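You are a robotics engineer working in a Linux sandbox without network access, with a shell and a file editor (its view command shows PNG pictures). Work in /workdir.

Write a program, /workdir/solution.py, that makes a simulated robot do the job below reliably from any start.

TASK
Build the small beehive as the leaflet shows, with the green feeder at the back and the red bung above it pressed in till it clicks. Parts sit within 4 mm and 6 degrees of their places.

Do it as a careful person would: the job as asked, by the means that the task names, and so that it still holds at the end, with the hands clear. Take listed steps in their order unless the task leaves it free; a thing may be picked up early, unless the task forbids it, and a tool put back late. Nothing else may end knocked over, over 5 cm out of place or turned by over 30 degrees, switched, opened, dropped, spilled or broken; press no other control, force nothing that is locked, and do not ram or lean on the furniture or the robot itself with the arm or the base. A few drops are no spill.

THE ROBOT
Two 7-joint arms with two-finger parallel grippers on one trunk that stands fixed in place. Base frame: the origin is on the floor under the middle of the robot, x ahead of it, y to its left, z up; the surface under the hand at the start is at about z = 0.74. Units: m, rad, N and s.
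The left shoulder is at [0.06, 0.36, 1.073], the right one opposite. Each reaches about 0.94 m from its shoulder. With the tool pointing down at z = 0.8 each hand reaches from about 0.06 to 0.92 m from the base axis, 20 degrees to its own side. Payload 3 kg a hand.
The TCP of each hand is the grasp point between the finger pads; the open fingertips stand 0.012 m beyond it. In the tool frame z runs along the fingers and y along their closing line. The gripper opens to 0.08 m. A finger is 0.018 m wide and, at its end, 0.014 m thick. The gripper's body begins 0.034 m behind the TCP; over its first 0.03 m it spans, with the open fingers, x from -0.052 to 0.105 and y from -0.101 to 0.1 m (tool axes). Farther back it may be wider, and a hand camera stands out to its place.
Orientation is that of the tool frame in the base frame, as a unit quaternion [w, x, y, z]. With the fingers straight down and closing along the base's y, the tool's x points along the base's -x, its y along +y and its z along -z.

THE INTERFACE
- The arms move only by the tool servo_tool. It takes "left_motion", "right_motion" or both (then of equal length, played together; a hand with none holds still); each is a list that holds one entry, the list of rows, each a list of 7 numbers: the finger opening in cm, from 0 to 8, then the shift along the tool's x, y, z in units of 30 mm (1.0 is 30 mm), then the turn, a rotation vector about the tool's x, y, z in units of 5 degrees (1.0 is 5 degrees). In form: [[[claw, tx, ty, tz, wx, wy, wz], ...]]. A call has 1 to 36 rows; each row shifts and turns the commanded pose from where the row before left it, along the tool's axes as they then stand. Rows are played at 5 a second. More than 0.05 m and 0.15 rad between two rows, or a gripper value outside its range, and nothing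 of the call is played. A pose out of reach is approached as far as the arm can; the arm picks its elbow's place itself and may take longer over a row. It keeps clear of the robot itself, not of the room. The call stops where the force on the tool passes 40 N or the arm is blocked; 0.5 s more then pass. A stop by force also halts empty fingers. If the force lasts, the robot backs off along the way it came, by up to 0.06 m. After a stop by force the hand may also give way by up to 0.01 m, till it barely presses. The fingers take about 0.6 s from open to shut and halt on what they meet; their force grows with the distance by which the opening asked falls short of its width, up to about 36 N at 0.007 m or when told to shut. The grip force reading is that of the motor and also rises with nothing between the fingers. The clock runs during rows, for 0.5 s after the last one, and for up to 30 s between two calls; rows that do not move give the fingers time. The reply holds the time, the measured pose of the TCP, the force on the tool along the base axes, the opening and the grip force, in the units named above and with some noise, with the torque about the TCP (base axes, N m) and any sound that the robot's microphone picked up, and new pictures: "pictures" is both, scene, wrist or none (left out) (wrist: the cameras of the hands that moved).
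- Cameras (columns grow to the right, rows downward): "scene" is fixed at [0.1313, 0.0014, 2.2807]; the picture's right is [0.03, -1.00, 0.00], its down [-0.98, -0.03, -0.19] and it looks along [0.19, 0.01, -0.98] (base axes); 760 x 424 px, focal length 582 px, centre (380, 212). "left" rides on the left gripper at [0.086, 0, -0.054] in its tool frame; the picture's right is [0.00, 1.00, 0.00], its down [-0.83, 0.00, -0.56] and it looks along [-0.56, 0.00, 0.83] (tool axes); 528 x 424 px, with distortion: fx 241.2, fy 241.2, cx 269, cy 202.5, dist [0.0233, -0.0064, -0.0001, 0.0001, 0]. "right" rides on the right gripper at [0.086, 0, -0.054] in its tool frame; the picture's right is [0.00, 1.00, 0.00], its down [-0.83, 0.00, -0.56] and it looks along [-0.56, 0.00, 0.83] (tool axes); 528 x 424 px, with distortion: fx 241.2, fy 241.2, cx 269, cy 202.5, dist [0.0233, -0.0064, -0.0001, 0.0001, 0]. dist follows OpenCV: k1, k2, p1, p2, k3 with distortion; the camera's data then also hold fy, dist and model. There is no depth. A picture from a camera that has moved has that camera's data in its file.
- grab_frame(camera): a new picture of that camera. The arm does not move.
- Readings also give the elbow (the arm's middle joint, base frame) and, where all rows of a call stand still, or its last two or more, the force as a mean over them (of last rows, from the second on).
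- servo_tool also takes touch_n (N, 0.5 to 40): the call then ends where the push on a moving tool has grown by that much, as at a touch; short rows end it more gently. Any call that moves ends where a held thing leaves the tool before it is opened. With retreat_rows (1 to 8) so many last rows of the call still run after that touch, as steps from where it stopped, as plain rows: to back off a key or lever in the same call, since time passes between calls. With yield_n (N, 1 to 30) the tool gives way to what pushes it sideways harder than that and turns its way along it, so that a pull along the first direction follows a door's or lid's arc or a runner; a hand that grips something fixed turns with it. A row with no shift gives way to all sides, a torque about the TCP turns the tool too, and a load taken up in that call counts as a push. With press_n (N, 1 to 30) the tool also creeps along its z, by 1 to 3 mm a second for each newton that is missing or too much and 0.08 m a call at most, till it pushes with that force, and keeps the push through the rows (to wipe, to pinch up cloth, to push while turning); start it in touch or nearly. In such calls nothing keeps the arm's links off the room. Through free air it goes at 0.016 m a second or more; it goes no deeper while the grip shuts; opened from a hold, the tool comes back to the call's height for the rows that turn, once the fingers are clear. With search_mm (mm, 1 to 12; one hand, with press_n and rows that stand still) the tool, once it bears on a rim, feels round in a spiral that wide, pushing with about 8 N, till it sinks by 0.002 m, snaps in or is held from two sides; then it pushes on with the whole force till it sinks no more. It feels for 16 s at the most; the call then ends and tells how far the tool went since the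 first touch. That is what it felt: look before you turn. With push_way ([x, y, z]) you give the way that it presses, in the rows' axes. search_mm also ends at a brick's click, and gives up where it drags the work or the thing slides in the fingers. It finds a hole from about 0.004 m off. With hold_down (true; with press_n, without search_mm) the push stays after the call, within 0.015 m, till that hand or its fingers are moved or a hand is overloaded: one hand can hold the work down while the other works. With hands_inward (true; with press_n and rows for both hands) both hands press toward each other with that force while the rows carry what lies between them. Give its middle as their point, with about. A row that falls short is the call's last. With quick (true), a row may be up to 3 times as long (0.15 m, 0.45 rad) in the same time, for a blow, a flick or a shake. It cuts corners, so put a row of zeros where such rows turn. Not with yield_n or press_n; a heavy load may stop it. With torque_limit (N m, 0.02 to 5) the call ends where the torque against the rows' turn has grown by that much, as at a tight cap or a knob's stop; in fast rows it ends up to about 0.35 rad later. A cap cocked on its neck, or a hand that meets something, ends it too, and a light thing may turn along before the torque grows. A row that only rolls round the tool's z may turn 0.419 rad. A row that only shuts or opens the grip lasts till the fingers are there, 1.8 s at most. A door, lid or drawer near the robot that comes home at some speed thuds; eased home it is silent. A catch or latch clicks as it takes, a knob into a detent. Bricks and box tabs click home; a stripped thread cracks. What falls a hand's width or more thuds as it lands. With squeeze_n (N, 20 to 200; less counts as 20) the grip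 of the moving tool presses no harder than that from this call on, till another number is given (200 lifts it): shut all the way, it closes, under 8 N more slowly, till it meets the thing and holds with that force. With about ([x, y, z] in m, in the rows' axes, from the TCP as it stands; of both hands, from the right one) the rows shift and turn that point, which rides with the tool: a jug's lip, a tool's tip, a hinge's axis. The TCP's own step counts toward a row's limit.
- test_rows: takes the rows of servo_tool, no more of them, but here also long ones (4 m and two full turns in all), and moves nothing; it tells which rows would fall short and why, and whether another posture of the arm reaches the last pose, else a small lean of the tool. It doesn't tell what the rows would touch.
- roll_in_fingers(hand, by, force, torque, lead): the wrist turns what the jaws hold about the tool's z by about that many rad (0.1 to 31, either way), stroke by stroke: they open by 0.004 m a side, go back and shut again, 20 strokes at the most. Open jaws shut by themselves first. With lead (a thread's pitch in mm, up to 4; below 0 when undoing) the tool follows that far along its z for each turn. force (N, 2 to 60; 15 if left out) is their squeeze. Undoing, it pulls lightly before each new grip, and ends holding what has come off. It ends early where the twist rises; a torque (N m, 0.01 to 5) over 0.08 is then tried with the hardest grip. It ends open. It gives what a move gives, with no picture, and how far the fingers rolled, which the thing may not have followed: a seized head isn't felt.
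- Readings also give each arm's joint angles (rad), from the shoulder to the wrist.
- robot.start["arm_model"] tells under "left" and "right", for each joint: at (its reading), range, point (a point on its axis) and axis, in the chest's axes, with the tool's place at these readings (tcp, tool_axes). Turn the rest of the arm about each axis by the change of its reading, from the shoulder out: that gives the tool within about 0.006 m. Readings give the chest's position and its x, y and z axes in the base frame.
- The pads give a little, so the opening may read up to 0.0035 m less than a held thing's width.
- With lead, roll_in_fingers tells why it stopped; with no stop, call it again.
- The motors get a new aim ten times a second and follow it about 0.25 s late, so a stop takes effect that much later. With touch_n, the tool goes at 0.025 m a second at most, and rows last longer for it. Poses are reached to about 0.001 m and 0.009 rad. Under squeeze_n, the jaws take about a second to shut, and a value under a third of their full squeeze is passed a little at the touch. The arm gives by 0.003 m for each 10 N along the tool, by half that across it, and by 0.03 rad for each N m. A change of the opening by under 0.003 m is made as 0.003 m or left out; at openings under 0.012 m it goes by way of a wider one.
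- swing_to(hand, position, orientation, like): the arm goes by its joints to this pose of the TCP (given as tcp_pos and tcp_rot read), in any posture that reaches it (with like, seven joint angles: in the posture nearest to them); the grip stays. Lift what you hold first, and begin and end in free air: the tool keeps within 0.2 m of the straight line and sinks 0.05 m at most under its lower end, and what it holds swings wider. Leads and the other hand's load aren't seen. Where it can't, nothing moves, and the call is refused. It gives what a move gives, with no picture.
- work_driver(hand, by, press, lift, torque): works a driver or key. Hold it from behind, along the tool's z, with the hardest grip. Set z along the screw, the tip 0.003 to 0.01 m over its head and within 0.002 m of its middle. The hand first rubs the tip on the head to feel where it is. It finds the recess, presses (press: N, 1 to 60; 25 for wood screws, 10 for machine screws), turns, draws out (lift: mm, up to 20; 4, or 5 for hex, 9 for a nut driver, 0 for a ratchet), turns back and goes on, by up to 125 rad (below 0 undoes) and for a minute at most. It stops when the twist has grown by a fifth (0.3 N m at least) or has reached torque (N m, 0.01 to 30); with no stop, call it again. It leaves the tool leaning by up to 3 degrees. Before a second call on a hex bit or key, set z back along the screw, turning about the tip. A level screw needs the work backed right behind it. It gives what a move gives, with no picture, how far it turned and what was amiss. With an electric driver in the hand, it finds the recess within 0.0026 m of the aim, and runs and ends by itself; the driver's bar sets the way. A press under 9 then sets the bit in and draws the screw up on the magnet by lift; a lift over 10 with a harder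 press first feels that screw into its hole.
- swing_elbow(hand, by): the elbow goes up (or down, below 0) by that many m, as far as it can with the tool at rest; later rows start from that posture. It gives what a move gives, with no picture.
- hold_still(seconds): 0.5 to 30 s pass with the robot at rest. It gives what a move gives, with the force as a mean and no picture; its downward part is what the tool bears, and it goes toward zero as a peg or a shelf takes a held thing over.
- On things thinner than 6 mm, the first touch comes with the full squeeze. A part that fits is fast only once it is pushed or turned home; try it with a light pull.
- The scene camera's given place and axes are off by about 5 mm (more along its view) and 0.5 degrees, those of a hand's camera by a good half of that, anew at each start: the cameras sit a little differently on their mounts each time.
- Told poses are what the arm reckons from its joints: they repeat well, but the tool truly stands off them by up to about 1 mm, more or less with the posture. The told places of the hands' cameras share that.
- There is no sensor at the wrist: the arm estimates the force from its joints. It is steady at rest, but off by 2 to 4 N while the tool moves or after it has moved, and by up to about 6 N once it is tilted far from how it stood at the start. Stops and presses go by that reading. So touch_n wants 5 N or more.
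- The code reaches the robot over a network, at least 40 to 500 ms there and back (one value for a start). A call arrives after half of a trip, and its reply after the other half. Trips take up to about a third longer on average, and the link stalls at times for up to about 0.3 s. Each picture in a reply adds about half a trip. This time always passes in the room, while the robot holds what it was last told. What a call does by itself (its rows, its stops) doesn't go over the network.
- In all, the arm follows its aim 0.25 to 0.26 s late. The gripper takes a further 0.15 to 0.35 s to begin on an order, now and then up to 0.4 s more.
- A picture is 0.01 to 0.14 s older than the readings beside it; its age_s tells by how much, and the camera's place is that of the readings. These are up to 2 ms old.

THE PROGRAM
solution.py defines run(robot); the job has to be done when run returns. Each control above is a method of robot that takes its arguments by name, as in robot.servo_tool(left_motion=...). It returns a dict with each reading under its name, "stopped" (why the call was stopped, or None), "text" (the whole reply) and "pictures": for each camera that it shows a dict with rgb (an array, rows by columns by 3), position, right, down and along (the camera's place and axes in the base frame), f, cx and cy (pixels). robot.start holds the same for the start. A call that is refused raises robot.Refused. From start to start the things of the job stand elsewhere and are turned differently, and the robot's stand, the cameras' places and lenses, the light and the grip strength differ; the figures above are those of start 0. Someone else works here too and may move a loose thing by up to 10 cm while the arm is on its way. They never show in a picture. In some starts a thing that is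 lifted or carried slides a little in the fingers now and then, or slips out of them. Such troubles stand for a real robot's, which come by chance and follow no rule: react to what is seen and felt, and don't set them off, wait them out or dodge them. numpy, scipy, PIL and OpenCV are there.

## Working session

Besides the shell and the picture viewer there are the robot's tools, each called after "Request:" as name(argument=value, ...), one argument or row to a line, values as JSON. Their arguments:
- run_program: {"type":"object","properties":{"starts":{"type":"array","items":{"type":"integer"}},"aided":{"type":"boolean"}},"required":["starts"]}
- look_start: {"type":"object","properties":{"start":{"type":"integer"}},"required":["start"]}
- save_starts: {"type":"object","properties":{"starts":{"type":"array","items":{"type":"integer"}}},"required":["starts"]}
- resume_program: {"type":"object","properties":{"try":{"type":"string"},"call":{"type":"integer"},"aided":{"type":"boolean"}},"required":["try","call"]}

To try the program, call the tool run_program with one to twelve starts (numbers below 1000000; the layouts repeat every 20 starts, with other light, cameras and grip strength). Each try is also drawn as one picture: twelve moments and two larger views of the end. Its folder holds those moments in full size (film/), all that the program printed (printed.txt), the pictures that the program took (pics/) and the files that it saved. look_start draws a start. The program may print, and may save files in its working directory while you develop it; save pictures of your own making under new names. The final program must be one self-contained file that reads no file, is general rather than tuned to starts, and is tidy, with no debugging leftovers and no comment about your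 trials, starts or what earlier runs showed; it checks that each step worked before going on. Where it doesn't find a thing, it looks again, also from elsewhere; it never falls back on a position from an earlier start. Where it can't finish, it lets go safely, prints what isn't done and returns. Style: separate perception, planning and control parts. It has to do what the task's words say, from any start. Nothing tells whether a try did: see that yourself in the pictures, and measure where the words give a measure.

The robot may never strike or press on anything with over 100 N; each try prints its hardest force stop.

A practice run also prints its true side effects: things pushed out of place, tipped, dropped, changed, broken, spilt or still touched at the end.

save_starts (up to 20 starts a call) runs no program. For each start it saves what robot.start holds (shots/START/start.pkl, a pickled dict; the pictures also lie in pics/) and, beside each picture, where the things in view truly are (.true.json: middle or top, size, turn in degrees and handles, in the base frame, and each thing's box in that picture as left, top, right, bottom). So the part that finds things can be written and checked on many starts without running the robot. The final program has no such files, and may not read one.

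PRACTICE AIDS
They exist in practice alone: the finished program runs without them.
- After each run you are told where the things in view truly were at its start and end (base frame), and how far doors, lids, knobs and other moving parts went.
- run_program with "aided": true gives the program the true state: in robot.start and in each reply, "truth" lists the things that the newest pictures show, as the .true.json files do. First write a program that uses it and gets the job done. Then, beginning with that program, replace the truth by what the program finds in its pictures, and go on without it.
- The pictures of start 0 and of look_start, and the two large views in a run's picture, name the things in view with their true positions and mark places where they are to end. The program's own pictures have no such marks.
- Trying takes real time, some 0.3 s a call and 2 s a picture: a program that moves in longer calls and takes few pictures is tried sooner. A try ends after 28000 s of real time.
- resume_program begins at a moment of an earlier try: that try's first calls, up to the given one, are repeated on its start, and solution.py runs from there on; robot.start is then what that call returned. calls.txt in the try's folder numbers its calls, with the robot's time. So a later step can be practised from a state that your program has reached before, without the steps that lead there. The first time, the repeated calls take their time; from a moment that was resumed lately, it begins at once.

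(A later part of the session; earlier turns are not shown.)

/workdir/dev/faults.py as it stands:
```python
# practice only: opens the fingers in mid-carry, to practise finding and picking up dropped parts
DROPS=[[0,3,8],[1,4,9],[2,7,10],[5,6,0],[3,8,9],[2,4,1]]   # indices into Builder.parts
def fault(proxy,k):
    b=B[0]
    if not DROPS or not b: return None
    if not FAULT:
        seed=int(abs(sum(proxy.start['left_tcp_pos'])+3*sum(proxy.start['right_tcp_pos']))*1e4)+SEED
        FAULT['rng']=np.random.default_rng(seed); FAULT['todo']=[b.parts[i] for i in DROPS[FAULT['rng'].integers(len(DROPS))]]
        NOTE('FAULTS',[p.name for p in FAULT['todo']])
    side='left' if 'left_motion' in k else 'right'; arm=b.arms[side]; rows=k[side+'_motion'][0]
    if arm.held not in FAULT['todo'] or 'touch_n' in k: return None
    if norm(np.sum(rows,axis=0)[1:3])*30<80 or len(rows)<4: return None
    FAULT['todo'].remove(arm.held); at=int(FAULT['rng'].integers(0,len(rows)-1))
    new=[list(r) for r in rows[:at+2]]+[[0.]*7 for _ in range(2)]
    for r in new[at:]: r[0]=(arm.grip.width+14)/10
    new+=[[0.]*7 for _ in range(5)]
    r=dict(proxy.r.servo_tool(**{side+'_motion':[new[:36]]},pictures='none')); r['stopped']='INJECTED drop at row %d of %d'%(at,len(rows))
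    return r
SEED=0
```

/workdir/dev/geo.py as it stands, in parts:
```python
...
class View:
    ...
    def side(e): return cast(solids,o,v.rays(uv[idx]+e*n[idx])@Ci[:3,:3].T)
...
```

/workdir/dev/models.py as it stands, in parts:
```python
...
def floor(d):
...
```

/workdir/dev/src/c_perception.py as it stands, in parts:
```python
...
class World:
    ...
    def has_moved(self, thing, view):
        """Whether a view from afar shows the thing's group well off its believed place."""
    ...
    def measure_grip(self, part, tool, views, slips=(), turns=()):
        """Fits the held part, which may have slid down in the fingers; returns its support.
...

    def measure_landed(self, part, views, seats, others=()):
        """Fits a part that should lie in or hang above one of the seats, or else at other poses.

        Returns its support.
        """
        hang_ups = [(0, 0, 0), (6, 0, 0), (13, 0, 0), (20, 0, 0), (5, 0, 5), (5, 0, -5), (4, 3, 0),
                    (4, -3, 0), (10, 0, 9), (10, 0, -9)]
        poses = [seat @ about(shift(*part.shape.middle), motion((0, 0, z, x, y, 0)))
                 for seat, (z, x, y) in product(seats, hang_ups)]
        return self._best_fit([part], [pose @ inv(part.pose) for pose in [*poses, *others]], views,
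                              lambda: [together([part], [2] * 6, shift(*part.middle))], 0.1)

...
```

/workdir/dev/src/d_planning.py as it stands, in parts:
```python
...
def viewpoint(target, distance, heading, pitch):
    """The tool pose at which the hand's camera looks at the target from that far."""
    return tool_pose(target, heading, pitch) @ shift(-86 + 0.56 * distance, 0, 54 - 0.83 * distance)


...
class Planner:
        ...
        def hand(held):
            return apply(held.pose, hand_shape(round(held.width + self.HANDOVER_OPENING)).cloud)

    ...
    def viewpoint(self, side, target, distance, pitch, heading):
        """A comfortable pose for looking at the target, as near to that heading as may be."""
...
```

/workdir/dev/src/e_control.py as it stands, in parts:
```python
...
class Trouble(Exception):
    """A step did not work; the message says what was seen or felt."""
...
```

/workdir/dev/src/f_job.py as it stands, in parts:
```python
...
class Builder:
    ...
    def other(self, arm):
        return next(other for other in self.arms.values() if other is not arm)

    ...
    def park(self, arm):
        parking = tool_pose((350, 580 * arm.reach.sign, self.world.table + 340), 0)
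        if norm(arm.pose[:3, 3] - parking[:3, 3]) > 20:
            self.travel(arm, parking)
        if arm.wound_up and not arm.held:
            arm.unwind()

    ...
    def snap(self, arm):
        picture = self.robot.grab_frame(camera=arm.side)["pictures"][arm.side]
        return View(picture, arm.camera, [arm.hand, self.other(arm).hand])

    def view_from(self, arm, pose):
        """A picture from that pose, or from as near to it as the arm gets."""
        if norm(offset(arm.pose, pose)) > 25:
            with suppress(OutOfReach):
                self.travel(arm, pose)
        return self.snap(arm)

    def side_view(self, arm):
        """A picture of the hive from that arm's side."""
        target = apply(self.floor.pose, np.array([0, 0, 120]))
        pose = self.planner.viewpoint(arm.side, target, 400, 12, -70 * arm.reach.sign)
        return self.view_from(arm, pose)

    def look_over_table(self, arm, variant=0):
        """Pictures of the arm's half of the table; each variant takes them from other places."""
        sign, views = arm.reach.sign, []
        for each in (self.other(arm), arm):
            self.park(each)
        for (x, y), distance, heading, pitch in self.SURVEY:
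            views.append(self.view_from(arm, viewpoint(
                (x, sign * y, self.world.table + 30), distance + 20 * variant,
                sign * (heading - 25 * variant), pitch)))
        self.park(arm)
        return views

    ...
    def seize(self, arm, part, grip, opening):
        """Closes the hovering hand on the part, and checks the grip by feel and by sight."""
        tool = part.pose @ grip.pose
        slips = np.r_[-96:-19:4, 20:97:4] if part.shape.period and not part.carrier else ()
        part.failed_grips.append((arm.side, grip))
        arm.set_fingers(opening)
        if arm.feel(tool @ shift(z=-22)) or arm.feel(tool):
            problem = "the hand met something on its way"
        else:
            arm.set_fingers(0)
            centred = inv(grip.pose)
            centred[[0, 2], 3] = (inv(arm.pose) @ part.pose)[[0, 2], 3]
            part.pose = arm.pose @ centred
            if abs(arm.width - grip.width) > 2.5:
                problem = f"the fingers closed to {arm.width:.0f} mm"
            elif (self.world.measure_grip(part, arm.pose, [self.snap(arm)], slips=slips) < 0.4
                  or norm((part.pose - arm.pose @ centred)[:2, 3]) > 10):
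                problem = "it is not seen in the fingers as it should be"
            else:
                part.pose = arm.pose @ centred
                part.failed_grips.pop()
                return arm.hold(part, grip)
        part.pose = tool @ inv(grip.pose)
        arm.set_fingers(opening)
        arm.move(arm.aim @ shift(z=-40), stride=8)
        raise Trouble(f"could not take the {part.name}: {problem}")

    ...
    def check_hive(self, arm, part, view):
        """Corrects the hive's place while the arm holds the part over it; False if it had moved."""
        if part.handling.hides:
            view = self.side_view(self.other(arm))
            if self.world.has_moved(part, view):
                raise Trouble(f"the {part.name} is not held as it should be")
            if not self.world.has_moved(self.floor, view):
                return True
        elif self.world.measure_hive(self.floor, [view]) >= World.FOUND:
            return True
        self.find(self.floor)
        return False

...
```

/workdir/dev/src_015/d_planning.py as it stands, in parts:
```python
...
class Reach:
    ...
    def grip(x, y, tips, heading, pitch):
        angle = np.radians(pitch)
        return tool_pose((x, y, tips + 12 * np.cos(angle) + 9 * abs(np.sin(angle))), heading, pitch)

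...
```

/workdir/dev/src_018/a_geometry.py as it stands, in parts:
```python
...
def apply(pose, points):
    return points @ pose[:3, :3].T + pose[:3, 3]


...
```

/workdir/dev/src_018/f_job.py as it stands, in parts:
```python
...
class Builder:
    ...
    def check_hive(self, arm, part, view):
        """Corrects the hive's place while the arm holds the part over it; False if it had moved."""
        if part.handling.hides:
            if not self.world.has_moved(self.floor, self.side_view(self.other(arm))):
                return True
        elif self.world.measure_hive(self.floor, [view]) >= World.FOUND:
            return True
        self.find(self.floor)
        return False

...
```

```bash
cd /workdir/dev; cp -r src src_020; python - <<'E'
import re
p='src/f_job.py'; s=open(p).read()
s=s.replace('''    def side_view(self, arm):
        """A picture of the hive from that arm's side."""
        target = apply(self.floor.pose, np.array([0, 0, 120]))
        pose = self.planner.viewpoint(arm.side, target, 400, 12, -70 * arm.reach.sign)
        return self.view_from(arm, pose)
''','''    def side_view(self, arm, thing=None):
        """A picture of the thing, or else of the hive, from that arm's side."""
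        target = thing.middle if thing else apply(self.floor.pose, np.array([0, 0, 120]))
        pose = self.planner.viewpoint(arm.side, target, 400, 12, -70 * arm.reach.sign)
        return self.view_from(arm, pose)
''')
s=s.replace('''        tool = part.pose @ grip.pose
        slips = np.r_[-96:-19:4, 20:97:4] if part.shape.period and not part.carrier else ()
        part.failed_grips''','''        tool = part.pose @ grip.pose
        part.failed_grips''')
s=s.replace('''            elif (self.world.measure_grip(part, arm.pose, [self.snap(arm)], slips=slips) < 0.4
                  or norm((part.pose - arm.pose @ centred)[:2, 3]) > 10):
                problem = "it is not seen in the fingers as it should be"
            else:
                part.pose = arm.pose @ centred
                part.failed_grips.pop()
''','''            elif not self.world.confirms_grip(part, arm.pose, self.grip_views(arm, part)):
                problem = "it is not seen in the fingers as it should be"
            else:
                part.failed_grips.pop()
''')
s=s.replace('''    def look_over_table(self''','''    def grip_views(self, arm, part):
        """Pictures of a gripped part; the ends of a large one are seen only by the other hand."""
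        views = [self.snap(arm)]
        if part.handling.hides:
            views.append(self.side_view(self.other(arm), part))
            self.park(self.other(arm))
        return views

    def look_over_table(self''')
s=s.replace('''            view = self.side_view(self.other(arm))
            if self.world.has_moved(part, view):
                raise Trouble(f"the {part.name} is not held as it should be")
            if not self.world.has_moved(self.floor, view):
''','''            if not self.world.has_moved(self.floor, self.side_view(self.other(arm))):
''')
open(p,'w').write(s)
p='src/c_perception.py'; s=open(p).read()
s=s.replace('''    def measure_landed(self''','''    def confirms_grip(self, part, tool, views):
        """Whether the views show the part in the fingers, and not further along between them."""
        believed = part.pose
        slips = np.r_[-96:-19:4, 20:97:4] if part.shape.period and not part.carrier else ()
        shown = self.measure_grip(part, tool, views, slips=slips)
        moved, part.pose = norm((part.pose - believed)[:2, 3]), believed
        return shown >= 0.4 and moved < 10

    def measure_landed(self''')
open(p,'w').write(s)
E
sed -i 's/^DROPS=\[\[/DROPS=[] and [[/' faults.py; head -3 faults.py; cat grade.py
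```

```text
# practice only: opens the fingers in mid-carry, to practise finding and picking up dropped parts
DROPS=[] and [[0,3,8],[1,4,9],[2,7,10],[5,6,0],[3,8,9],[2,4,1]]   # indices into Builder.parts
def fault(proxy,k):
"""grade.py runs... : last known true pose of each part against its seat (floor frame), and anomalies of the log"""
import sys,pickle,re,numpy as np
np.set_printoptions(precision=1,suppress=True,linewidth=200)
SEAT={'entrance block':[(0,-76.5,776)],'hive body':[(0,17.5,840)],'frame feeder':[(0,85.5,844)],'comb frame':[(0,17.5+34*k,844) for k in(1,0,-1,-2)],
 'crown board':[(0,17.5,901)],'feed bung':[(30,85.7,899.4)],'queen cage':[(-36,.4,882)],'hive roof':[(0,17.5,924)]}
for run in sys.argv[1:]:
    H=pickle.load(open(run+'/hist.pkl','rb')); last={}; fl=None; f0=None
    for n,name,r,held in H:
        T=r.get('truth') or []
        for t in T:
            if t['name']=='hive floor': fl=t; f0=f0 or t
        for t in T:
            if t['name'] in SEAT and fl:
                a=np.radians(fl['yaw']); c=(np.array(t['centre'])-[*fl['centre'][:2],0])*1000
                c=np.array([c[0]*np.cos(a)+c[1]*np.sin(a),-c[0]*np.sin(a)+c[1]*np.cos(a),c[2]])
                S=np.array(SEAT[t['name']]); k=np.linalg.norm(S-c,axis=1).argmin(); e=c-S[k]
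                if t['name']=='comb frame' and np.linalg.norm(e)>17: continue
                last[t['name'],k]=(e,0 if t['name'] in('feed bung','queen cage') else (t['yaw']-fl['yaw']+90)%180-90,t.get('tilt',0))
    out=[]
    for nm,S in SEAT.items():
        for k in range(len(S)):
            v=last.get((nm,k))
            out.append('NONE' if v is None else '%.1f'%np.linalg.norm(v[0])+('(%s y%d t%d)'%v if np.linalg.norm(v[0])>2.6 or abs(v[1])>2 or v[2]>2 else ''))
    print(run,' '.join(out),'floor moved',(np.array(fl['centre'])-f0['centre'])[:2]*1000 if fl else None)
    L=open(run+'/log.txt').read().splitlines(); low={}
    prev=None
    for l in L:
        m=re.match(r'\s*(\d+)\s+\d+\s+lowered (\D+) \[',l)
        if m: low.setdefault(cur,[]).append(m[1])
        if ' plan ' in l: cur=l.split('(')[0].split(None,3)[3]+'@'+l.split()[0]
        if re.search('PRINT Tr|PRINT St|short|stop|Error',l) and 'snap' not in l: print('    ',l[:190])
    print('     retries:',{k:len(v) for k,v in low.items() if len(v)>1})
```

Request:
run_program(
  starts=[107,109,113,114,115,116,119,100],
  aided=true,
)

```text
start 107: the program ran to its end; ended at 654 s after 341 calls; force stops 0; side effects: none; picture: runs/021_start107/film.png
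truly, at the start (base frame, m): hive floor middle [0.537, -0.002, 0.767], turned -87.0 degrees; entrance block middle [0.439, 0.398, 0.748], turned -96.0 degrees; hive body middle [0.795, 0.126, 0.796], turned 158.0 degrees; comb frame middle [0.408, 0.269, 0.793], turned -2.0 degrees; comb frame middle [0.407, 0.235, 0.793], turned -2.0 degrees; comb frame middle [0.405, 0.167, 0.793], turned -2.0 degrees; comb frame middle [0.404, 0.133, 0.793], turned -2.0 degrees; frame feeder middle [0.406, 0.201, 0.793], turned -2.0 degrees; crown board middle [0.411, -0.233, 0.751], turned 2.0 degrees; queen cage middle [0.519, -0.445, 0.767], turned -27.0 degrees; hive roof middle [0.611, -0.279, 0.782], turned -4.0 degrees; feed bung middle [0.446, -0.447, 0.75], turned 163.0 degrees; cage block middle [0.47, -0.375, 0.755], turned -90.0 degrees; frame stand middle [0.406, 0.201, 0.789], turned -2.0 degrees; leaflet middle [0.872, -0.348, 0.873], turned -79.0 degrees
truly, at the end (base frame, m): hive floor middle [0.538, -0.002, 0.767], turned -87.0 degrees; entrance block middle [0.461, -0.006, 0.776], turned -87.0 degrees; hive body middle [0.556, -0.001, 0.84], turned 93.0 degrees; hive roof middle [0.557, -0.001, 0.924], turned -87.0 degrees; cage block middle [0.47, -0.375, 0.755], turned -90.0 degrees
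The hive is built.

start 109: the program ran to its end; ended at 824 s after 371 calls; force stops 0; side effects: none; picture: runs/021_start109/film.png
truly, at the start (base frame, m): hive floor middle [0.585, 0.166, 0.767], turned -88.0 degrees; entrance block middle [0.552, 0.614, 0.748], turned 15.0 degrees; hive body middle [0.692, 0.422, 0.796], turned 153.0 degrees; comb frame middle [0.43, 0.468, 0.793], turned -3.0 degrees; comb frame middle [0.428, 0.435, 0.793], turned -3.0 degrees; comb frame middle [0.424, 0.367, 0.793], turned -3.0 degrees; comb frame middle [0.422, 0.333, 0.793], turned -3.0 degrees; frame feeder middle [0.426, 0.401, 0.793], turned -3.0 degrees; crown board middle [0.436, -0.052, 0.751], turned 1.0 degrees; queen cage middle [0.392, -0.25, 0.767], turned 136.0 degrees; hive roof middle [0.635, -0.112, 0.782], turned -4.0 degrees; feed bung middle [0.362, -0.327, 0.75], turned -70.0 degrees; frame stand middle [0.426, 0.401, 0.789], turned -3.0 degrees; cage block middle [0.47, -0.225, 0.755], turned -90.0 degrees
truly, at the end (base frame, m): hive floor middle [0.585, 0.166, 0.767], turned -88.0 degrees; entrance block middle [0.509, 0.163, 0.776], turned -89.0 degrees; hive body middle [0.603, 0.166, 0.84], turned -89.0 degrees; hive roof middle [0.603, 0.165, 0.924], turned 92.0 degrees; frame stand middle [0.426, 0.399, 0.789], turned -3.0 degrees
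Trouble: the roof slipped out of the fingers.
The hive is built.

start 113: the program ran to its end; ended at 834 s after 412 calls; force stops 0; side effects: none; picture: runs/021_start113/film.png
truly, at the start (base frame, m): hive floor middle [0.644, 0.205, 0.767], turned -90.0 degrees; entrance block middle [0.448, 0.565, 0.748], turned -5.0 degrees; hive body middle [0.724, 0.468, 0.796], turned -150.0 degrees; comb frame middle [0.493, 0.492, 0.793], turned -15.0 degrees; comb frame middle [0.484, 0.459, 0.793], turned -15.0 degrees; comb frame middle [0.466, 0.394, 0.793], turned -15.0 degrees; comb frame middle [0.457, 0.361, 0.793], turned -15.0 degrees; frame feeder middle [0.475, 0.426, 0.793], turned -15.0 degrees; crown board middle [0.465, 0.007, 0.751], turned 8.0 degrees; queen cage middle [0.66, -0.207, 0.767], turned 39.0 degrees; hive roof middle [0.667, -0.021, 0.782], turned 3.0 degrees; feed bung middle [0.437, -0.173, 0.75], turned -104.0 degrees; frame stand middle [0.475, 0.426, 0.789], turned -15.0 degrees; cage block middle [0.52, -0.175, 0.755], turned -90.0 degrees
truly, at the end (base frame, m): hive floor middle [0.644, 0.205, 0.767], turned -90.0 degrees; entrance block middle [0.568, 0.205, 0.776], turned -90.0 degrees; hive body middle [0.662, 0.204, 0.84], turned -90.0 degrees; hive roof middle [0.663, 0.204, 0.924], turned 91.0 degrees; frame stand middle [0.475, 0.428, 0.789], turned -15.0 degrees
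Trouble: could not take the entrance block: the fingers closed to 0 mm.
Trouble: the comb frame slipped out of the fingers.
Trouble: the roof slipped out of the fingers.
The hive is built.

start 114: the program ran to its end; ended at 667 s after 354 calls; force stops 0; side effects: none; picture: runs/021_start114/film.png
truly, at the start (base frame, m): hive floor middle [0.541, 0.19, 0.767], turned -95.0 degrees; entrance block middle [0.737, 0.608, 0.748], turned 16.0 degrees; hive body middle [0.637, 0.41, 0.796], turned 5.0 degrees; comb frame middle [0.454, 0.463, 0.793], turned 0.0 degrees; comb frame middle [0.454, 0.429, 0.793], turned 0.0 degrees; comb frame middle [0.455, 0.361, 0.793], turned 0.0 degrees; comb frame middle [0.455, 0.327, 0.793], turned 0.0 degrees; frame feeder middle [0.455, 0.395, 0.793], turned 0.0 degrees; crown board middle [0.472, -0.015, 0.751], turned 0.0 degrees; queen cage middle [0.554, -0.188, 0.767], turned -8.0 degrees; hive roof middle [0.716, -0.117, 0.782], turned -2.0 degrees; feed bung middle [0.456, -0.198, 0.75], turned 166.0 degrees; frame stand middle [0.455, 0.395, 0.789], turned 0.0 degrees; leaflet middle [0.949, -0.05, 0.873], turned -87.0 degrees; cage block middle [0.55, -0.226, 0.755], turned -75.0 degrees
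truly, at the end (base frame, m): hive floor middle [0.541, 0.19, 0.767], turned -95.0 degrees; hive body middle [0.559, 0.189, 0.84], turned 85.0 degrees; hive roof middle [0.557, 0.189, 0.924], turned 85.0 degrees; frame stand middle [0.455, 0.395, 0.789], turned 0.0 degrees
The hive is built.

start 115: the program ran to its end; ended at 697 s after 353 calls; force stops 0; side effects: none; picture: runs/021_start115/film.png
truly, at the start (base frame, m): hive floor middle [0.63, 0.005, 0.767], turned 82.0 degrees; entrance block middle [0.536, 0.379, 0.748], turned 8.0 degrees; hive body middle [0.665, 0.22, 0.796], turned 0.0 degrees; comb frame middle [0.455, 0.292, 0.793], turned 6.0 degrees; comb frame middle [0.459, 0.258, 0.793], turned 6.0 degrees; comb frame middle [0.466, 0.191, 0.793], turned 6.0 degrees; comb frame middle [0.47, 0.157, 0.793], turned 6.0 degrees; frame feeder middle [0.462, 0.225, 0.793], turned 6.0 degrees; crown board middle [0.464, -0.223, 0.751], turned -2.0 degrees; queen cage middle [0.459, 0.039, 0.767], turned 141.0 degrees; hive roof middle [0.654, -0.264, 0.782], turned 3.0 degrees; feed bung middle [0.45, -0.424, 0.75], turned -128.0 degrees; frame stand middle [0.462, 0.225, 0.789], turned 6.0 degrees
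truly, at the end (base frame, m): hive floor middle [0.63, 0.005, 0.767], turned 82.0 degrees; hive body middle [0.612, 0.007, 0.84], turned 82.0 degrees; hive roof middle [0.614, 0.006, 0.924], turned -98.0 degrees; cage block middle [0.52, -0.375, 0.755], turned -90.0 degrees
The hive is built.

start 116: the program ran to its end; ended at 727 s after 349 calls; force stops 0; side effects: none; picture: runs/021_start116/film.png
truly, at the start (base frame, m): hive floor middle [0.649, 0.029, 0.767], turned -90.0 degrees; entrance block middle [0.575, 0.454, 0.748], turned 178.0 degrees; hive body middle [0.8, 0.286, 0.796], turned 100.0 degrees; comb frame middle [0.562, 0.286, 0.793], turned -4.0 degrees; comb frame middle [0.559, 0.252, 0.793], turned -4.0 degrees; comb frame middle [0.554, 0.185, 0.793], turned -4.0 degrees; comb frame middle [0.552, 0.151, 0.793], turned -4.0 degrees; frame feeder middle [0.557, 0.218, 0.793], turned -4.0 degrees; crown board middle [0.498, -0.188, 0.751], turned 3.0 degrees; queen cage middle [0.501, -0.324, 0.767], turned 37.0 degrees; hive roof middle [0.744, -0.233, 0.782], turned 177.0 degrees; feed bung middle [0.499, -0.396, 0.75], turned -97.0 degrees; frame stand middle [0.557, 0.218, 0.789], turned -4.0 degrees; cage block middle [0.57, -0.325, 0.755], turned -90.0 degrees
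truly, at the end (base frame, m): hive floor middle [0.649, 0.029, 0.767], turned -90.0 degrees; entrance block middle [0.573, 0.029, 0.776], turned 90.0 degrees; hive body middle [0.668, 0.029, 0.84], turned 90.0 degrees; hive roof middle [0.668, 0.028, 0.924], turned 90.0 degrees
The hive is built.

start 119: the program ran to its end; ended at 810 s after 368 calls; force stops 0; side effects: none; picture: runs/021_start119/film.png
truly, at the start (base frame, m): hive floor middle [0.587, 0.083, 0.767], turned -89.0 degrees; entrance block middle [0.71, 0.486, 0.748], turned -43.0 degrees; hive body middle [0.711, 0.309, 0.796], turned -6.0 degrees; comb frame middle [0.477, 0.386, 0.793], turned -5.0 degrees; comb frame middle [0.474, 0.352, 0.793], turned -5.0 degrees; comb frame middle [0.468, 0.285, 0.793], turned -5.0 degrees; comb frame middle [0.465, 0.251, 0.793], turned -5.0 degrees; frame feeder middle [0.471, 0.319, 0.793], turned -5.0 degrees; crown board middle [0.464, -0.122, 0.751], turned -10.0 degrees; hive roof middle [0.675, -0.172, 0.782], turned 2.0 degrees; feed bung middle [0.53, -0.379, 0.75], turned -178.0 degrees; frame stand middle [0.471, 0.319, 0.789], turned -5.0 degrees; cage block middle [0.52, -0.275, 0.755], turned -90.0 degrees; leaflet middle [0.903, -0.201, 0.873], turned -85.0 degrees
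truly, at the end (base frame, m): hive floor middle [0.587, 0.083, 0.767], turned -89.0 degrees; hive body middle [0.604, 0.083, 0.84], turned 91.0 degrees; hive roof middle [0.606, 0.083, 0.924], turned -89.0 degrees; frame stand middle [0.471, 0.318, 0.789], turned -5.0 degrees
Trouble: could not take the crown board: the hand met something on its way.
The hive is built.

start 100: the program ran to its end; ended at 644 s after 344 calls; force stops 0; side effects: none; picture: runs/021_start100/film.png
truly, at the start (base frame, m): hive floor middle [0.643, 0.139, 0.767], turned 83.0 degrees; entrance block middle [0.482, 0.519, 0.748], turned -113.0 degrees; hive body middle [0.636, 0.357, 0.796], turned -86.0 degrees; comb frame middle [0.404, 0.339, 0.793], turned 5.0 degrees; comb frame middle [0.407, 0.305, 0.793], turned 5.0 degrees; comb frame middle [0.413, 0.237, 0.793], turned 5.0 degrees; comb frame middle [0.416, 0.204, 0.793], turned 5.0 degrees; frame feeder middle [0.41, 0.271, 0.793], turned 5.0 degrees; crown board middle [0.329, 0.014, 0.751], turned -178.0 degrees; queen cage middle [0.329, -0.127, 0.767], turned 173.0 degrees; hive roof middle [0.555, -0.089, 0.782], turned -74.0 degrees; feed bung middle [0.335, -0.319, 0.75], turned -135.0 degrees; frame stand middle [0.41, 0.271, 0.789], turned 5.0 degrees; cage block middle [0.42, -0.275, 0.755], turned -90.0 degrees; leaflet middle [0.859, -0.214, 0.873], turned -91.0 degrees
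truly, at the end (base frame, m): hive floor middle [0.643, 0.138, 0.767], turned 83.0 degrees; hive body middle [0.625, 0.14, 0.84], turned -97.0 degrees; hive roof middle [0.624, 0.14, 0.924], turned 83.0 degrees; frame stand middle [0.41, 0.272, 0.789], turned 5.0 degrees
The hive is built.
```

```bash
cd /workdir; python dev/grade.py runs/021_*; cat dev/margins.py; python dev/margins.py runs/021_*
```

```text
runs/021_start100 0.3 0.6 1.8 0.9 1.1 1.7 0.2 2.1 1.7 1.4 1.6 floor moved [ 0. -1.]
     retries: {}
runs/021_start107 0.6 0.5 0.8 1.4 1.2 1.0 0.8 1.5 2.0 2.1 1.5 floor moved [1. 0.]
     224  443   short ['left hand out of reach, approached as far as the arm can: row 18 (row 18: the arm would meet the other arm; short by 0.021 m and 0.035 rad)']
     retries: {}
runs/021_start109 0.6 0.8 1.1 1.0 0.8 1.5 0.5 2.4 2.1 2.7([2.1 1.8 0. ] y0 t0) 1.7 floor moved [0. 0.]
      70  172   short ['right hand out of reach, approached as far as the arm can: row 8 (row 8: the arm would meet the other arm; short by 0.02 m and 0.017 rad)']
     329  720   stop left stopped in row 7 (left hand): the held thing left the tool [0.6358, -0.112, 0.8463] [0.7, -3.3, -1.8] []
     329  720 PRINT Trouble: the roof slipped out of the fingers.
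     retries: {}
runs/021_start113 0.5 1.1 1.8 1.5 1.1 1.8 2.1 1.1 0.5 1.6 1.8 floor moved [0. 0.]
      45  110 PRINT Trouble: could not take the entrance block: the fingers closed to 0 mm.
     166  337   stop left stopped in row 7 (left hand): the held thing left the tool [0.4674, 0.394, 0.8605] [-1.1, 0.8, -2.9] []
     166  337 PRINT Trouble: the comb frame slipped out of the fingers.
     370  737   stop left stopped in row 10 (left hand): the held thing left the tool [0.6669, -0.021, 0.9423] [0.4, 0.3, -2.8] ['heard: thud']
     370  737 PRINT Trouble: the roof slipped out of the fingers.
     retries: {}
runs/021_start114 0.7 0.8 1.7 0.6 1.6 0.8 0.7 1.2 0.6 0.5 1.5 floor moved [0. 0.]
     retries: {'crown board @210': 2}
runs/021_start115 0.4 0.8 0.3 0.2 0.8 0.8 1.4 1.1 1.0 0.6 2.0 floor moved [0. 0.]
     232  464   short ['left hand out of reach, approached as far as the arm can: row 16 (row 16: the arm would meet the other arm; short by 0.019 m and 0.035 rad)']
     retries: {'entrance block @33': 3}
runs/021_start116 0.5 1.5 1.8 1.5 1.5 1.5 1.5 1.5 0.7([0.  0.3 0.6] y0 t6) 2.1 1.8 floor moved [0. 0.]
      72  176   short ['right hand out of reach, approached as far as the arm can: row 21 (row 21: the arm would meet the other arm; short by 0.012 m and 0.017 rad)']
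     225  486   short ['left hand out of reach, approached as far as the arm can: row 17 (row 17: the arm would meet the other arm; short by 0.023 m and 0.035 rad)']
     retries: {}
runs/021_start119 0.6 0.6 0.7 1.2 0.9 0.6 0.5 1.2 0.8 0.2 1.5 floor moved [0. 0.]
     223  488 PRINT Trouble: could not take the crown board: the hand met something on its way.
     retries: {}
import sys,re,collections,numpy as np
S=collections.defaultdict(list)
for run in sys.argv[1:]:
    cur='';low=False
    for l in open(run+'/log.txt'):
        m=re.match(r'\s*(\d+)\s+\d+\s+(plan|locate|held|hive|landed|lowered) (\D+?) (?:True |False )?([\d.]+|\(|\[|None)',l)
        if not m: continue
        n,k,nm,v=m.groups()
        if k=='plan': cur=nm; continue
        if k=='lowered': low=int(n); continue
        if k=='held' and low and int(n)==low+1: continue
        S[(k,nm+('/'+cur if nm=='floor' else ''))].append((float(v),run[-7:].strip('_')+':'+n))
for k in sorted(S): v=sorted(S[k]); print(*k,len(v),'med %.2f'%np.median([x[0] for x in v]),*['%.2f(%s)'%x for x in v[:3]])
held body 16 med 0.80 0.71(tart100:73) 0.71(tart113:92) 0.75(tart115:83)
held bung 16 med 0.79 0.70(tart115:266) 0.74(tart100:259) 0.74(tart116:254)
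held comb frame 65 med 0.87 0.58(tart116:123) 0.62(tart114:193) 0.65(tart114:169)
held crown board 17 med 0.79 0.67(tart100:226) 0.71(tart114:229) 0.71(tart119:246)
held entrance block 18 med 0.91 0.72(tart115:53) 0.72(tart115:58) 0.76(tart116:48)
held feeder 16 med 0.86 0.81(tart114:98) 0.82(tart107:99) 0.82(tart113:118)
held queen cage 16 med 0.79 0.65(tart109:301) 0.70(tart114:302) 0.73(tart107:297)
held roof 18 med 0.88 0.75(tart114:335) 0.76(tart100:326) 0.76(tart109:353)
hive floor/body 16 med 0.74 0.64(tart100:90) 0.69(tart115:100) 0.70(tart107:90)
hive floor/bung 24 med 0.87 0.72(tart119:279) 0.74(tart109:258) 0.77(tart100:259)
hive floor/comb frame 64 med 0.76 0.64(tart100:129) 0.64(tart100:153) 0.64(tart100:177)
hive floor/crown board 17 med 0.82 0.74(tart113:251) 0.75(tart109:212) 0.77(tart119:232)
hive floor/entrance block 18 med 0.82 0.76(tart100:59) 0.76(tart115:69) 0.79(tart113:67)
hive floor/feeder 16 med 0.71 0.62(tart100:104) 0.65(tart107:104) 0.66(tart109:103)
hive floor/queen cage 16 med 0.87 0.80(tart100:299) 0.81(tart100:310) 0.81(tart116:304)
hive floor/roof 18 med 0.84 0.79(tart114:352) 0.79(tart115:351) 0.80(tart109:339)
landed body 8 med 0.81 0.75(tart100:90) 0.79(tart115:100) 0.80(tart107:90)
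landed bung 16 med 0.93 0.85(tart109:268) 0.89(tart100:269) 0.89(tart119:289)
landed comb frame 33 med 0.87 0.56(tart113:174) 0.75(tart107:210) 0.76(tart109:209)
landed crown board 9 med 0.87 0.84(tart119:263) 0.85(tart119:230) 0.87(tart100:243)
landed entrance block 9 med 0.84 0.76(tart100:59) 0.76(tart107:58) 0.78(tart116:59)
landed feeder 8 med 0.91 0.88(tart100:113) 0.88(tart109:112) 0.88(tart115:123)
landed queen cage 8 med 0.77 0.67(tart115:319) 0.69(tart116:315) 0.73(tart109:312)
landed roof 10 med 0.91 0.81(tart113:378) 0.83(tart114:352) 0.88(tart109:337)
locate body 8 med 0.70 0.67(tart107:63) 0.67(tart119:63) 0.68(tart100:63)
locate bung 8 med 0.87 0.78(tart109:245) 0.83(tart113:284) 0.86(tart100:247)
locate cage block 2 med 0.88 0.85(tart109:337) 0.91(tart119:230)
locate comb frame 33 med 0.78 0.72(tart107:163) 0.73(tart109:162) 0.73(tart114:162)
locate crown board 9 med 0.89 0.68(tart100:216) 0.74(tart119:236) 0.85(tart114:214)
locate entrance block 9 med 0.81 0.80(tart100:36) 0.80(tart107:35) 0.80(tart109:35)
locate feeder 8 med 0.69 0.67(tart107:92) 0.67(tart109:91) 0.68(tart100:92)
locate floor/crown board 1 med 0.78 0.78(tart119:230)
locate frame stand 2 med 0.74 0.74(tart113:174) 0.75(tart113:52)
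locate queen cage 9 med 0.74 0.51(tart114:295) 0.64(tart113:328) 0.65(tart115:295)
locate roof 11 med 0.85 0.77(tart109:343) 0.78(tart109:318) 0.79(tart113:384)
```

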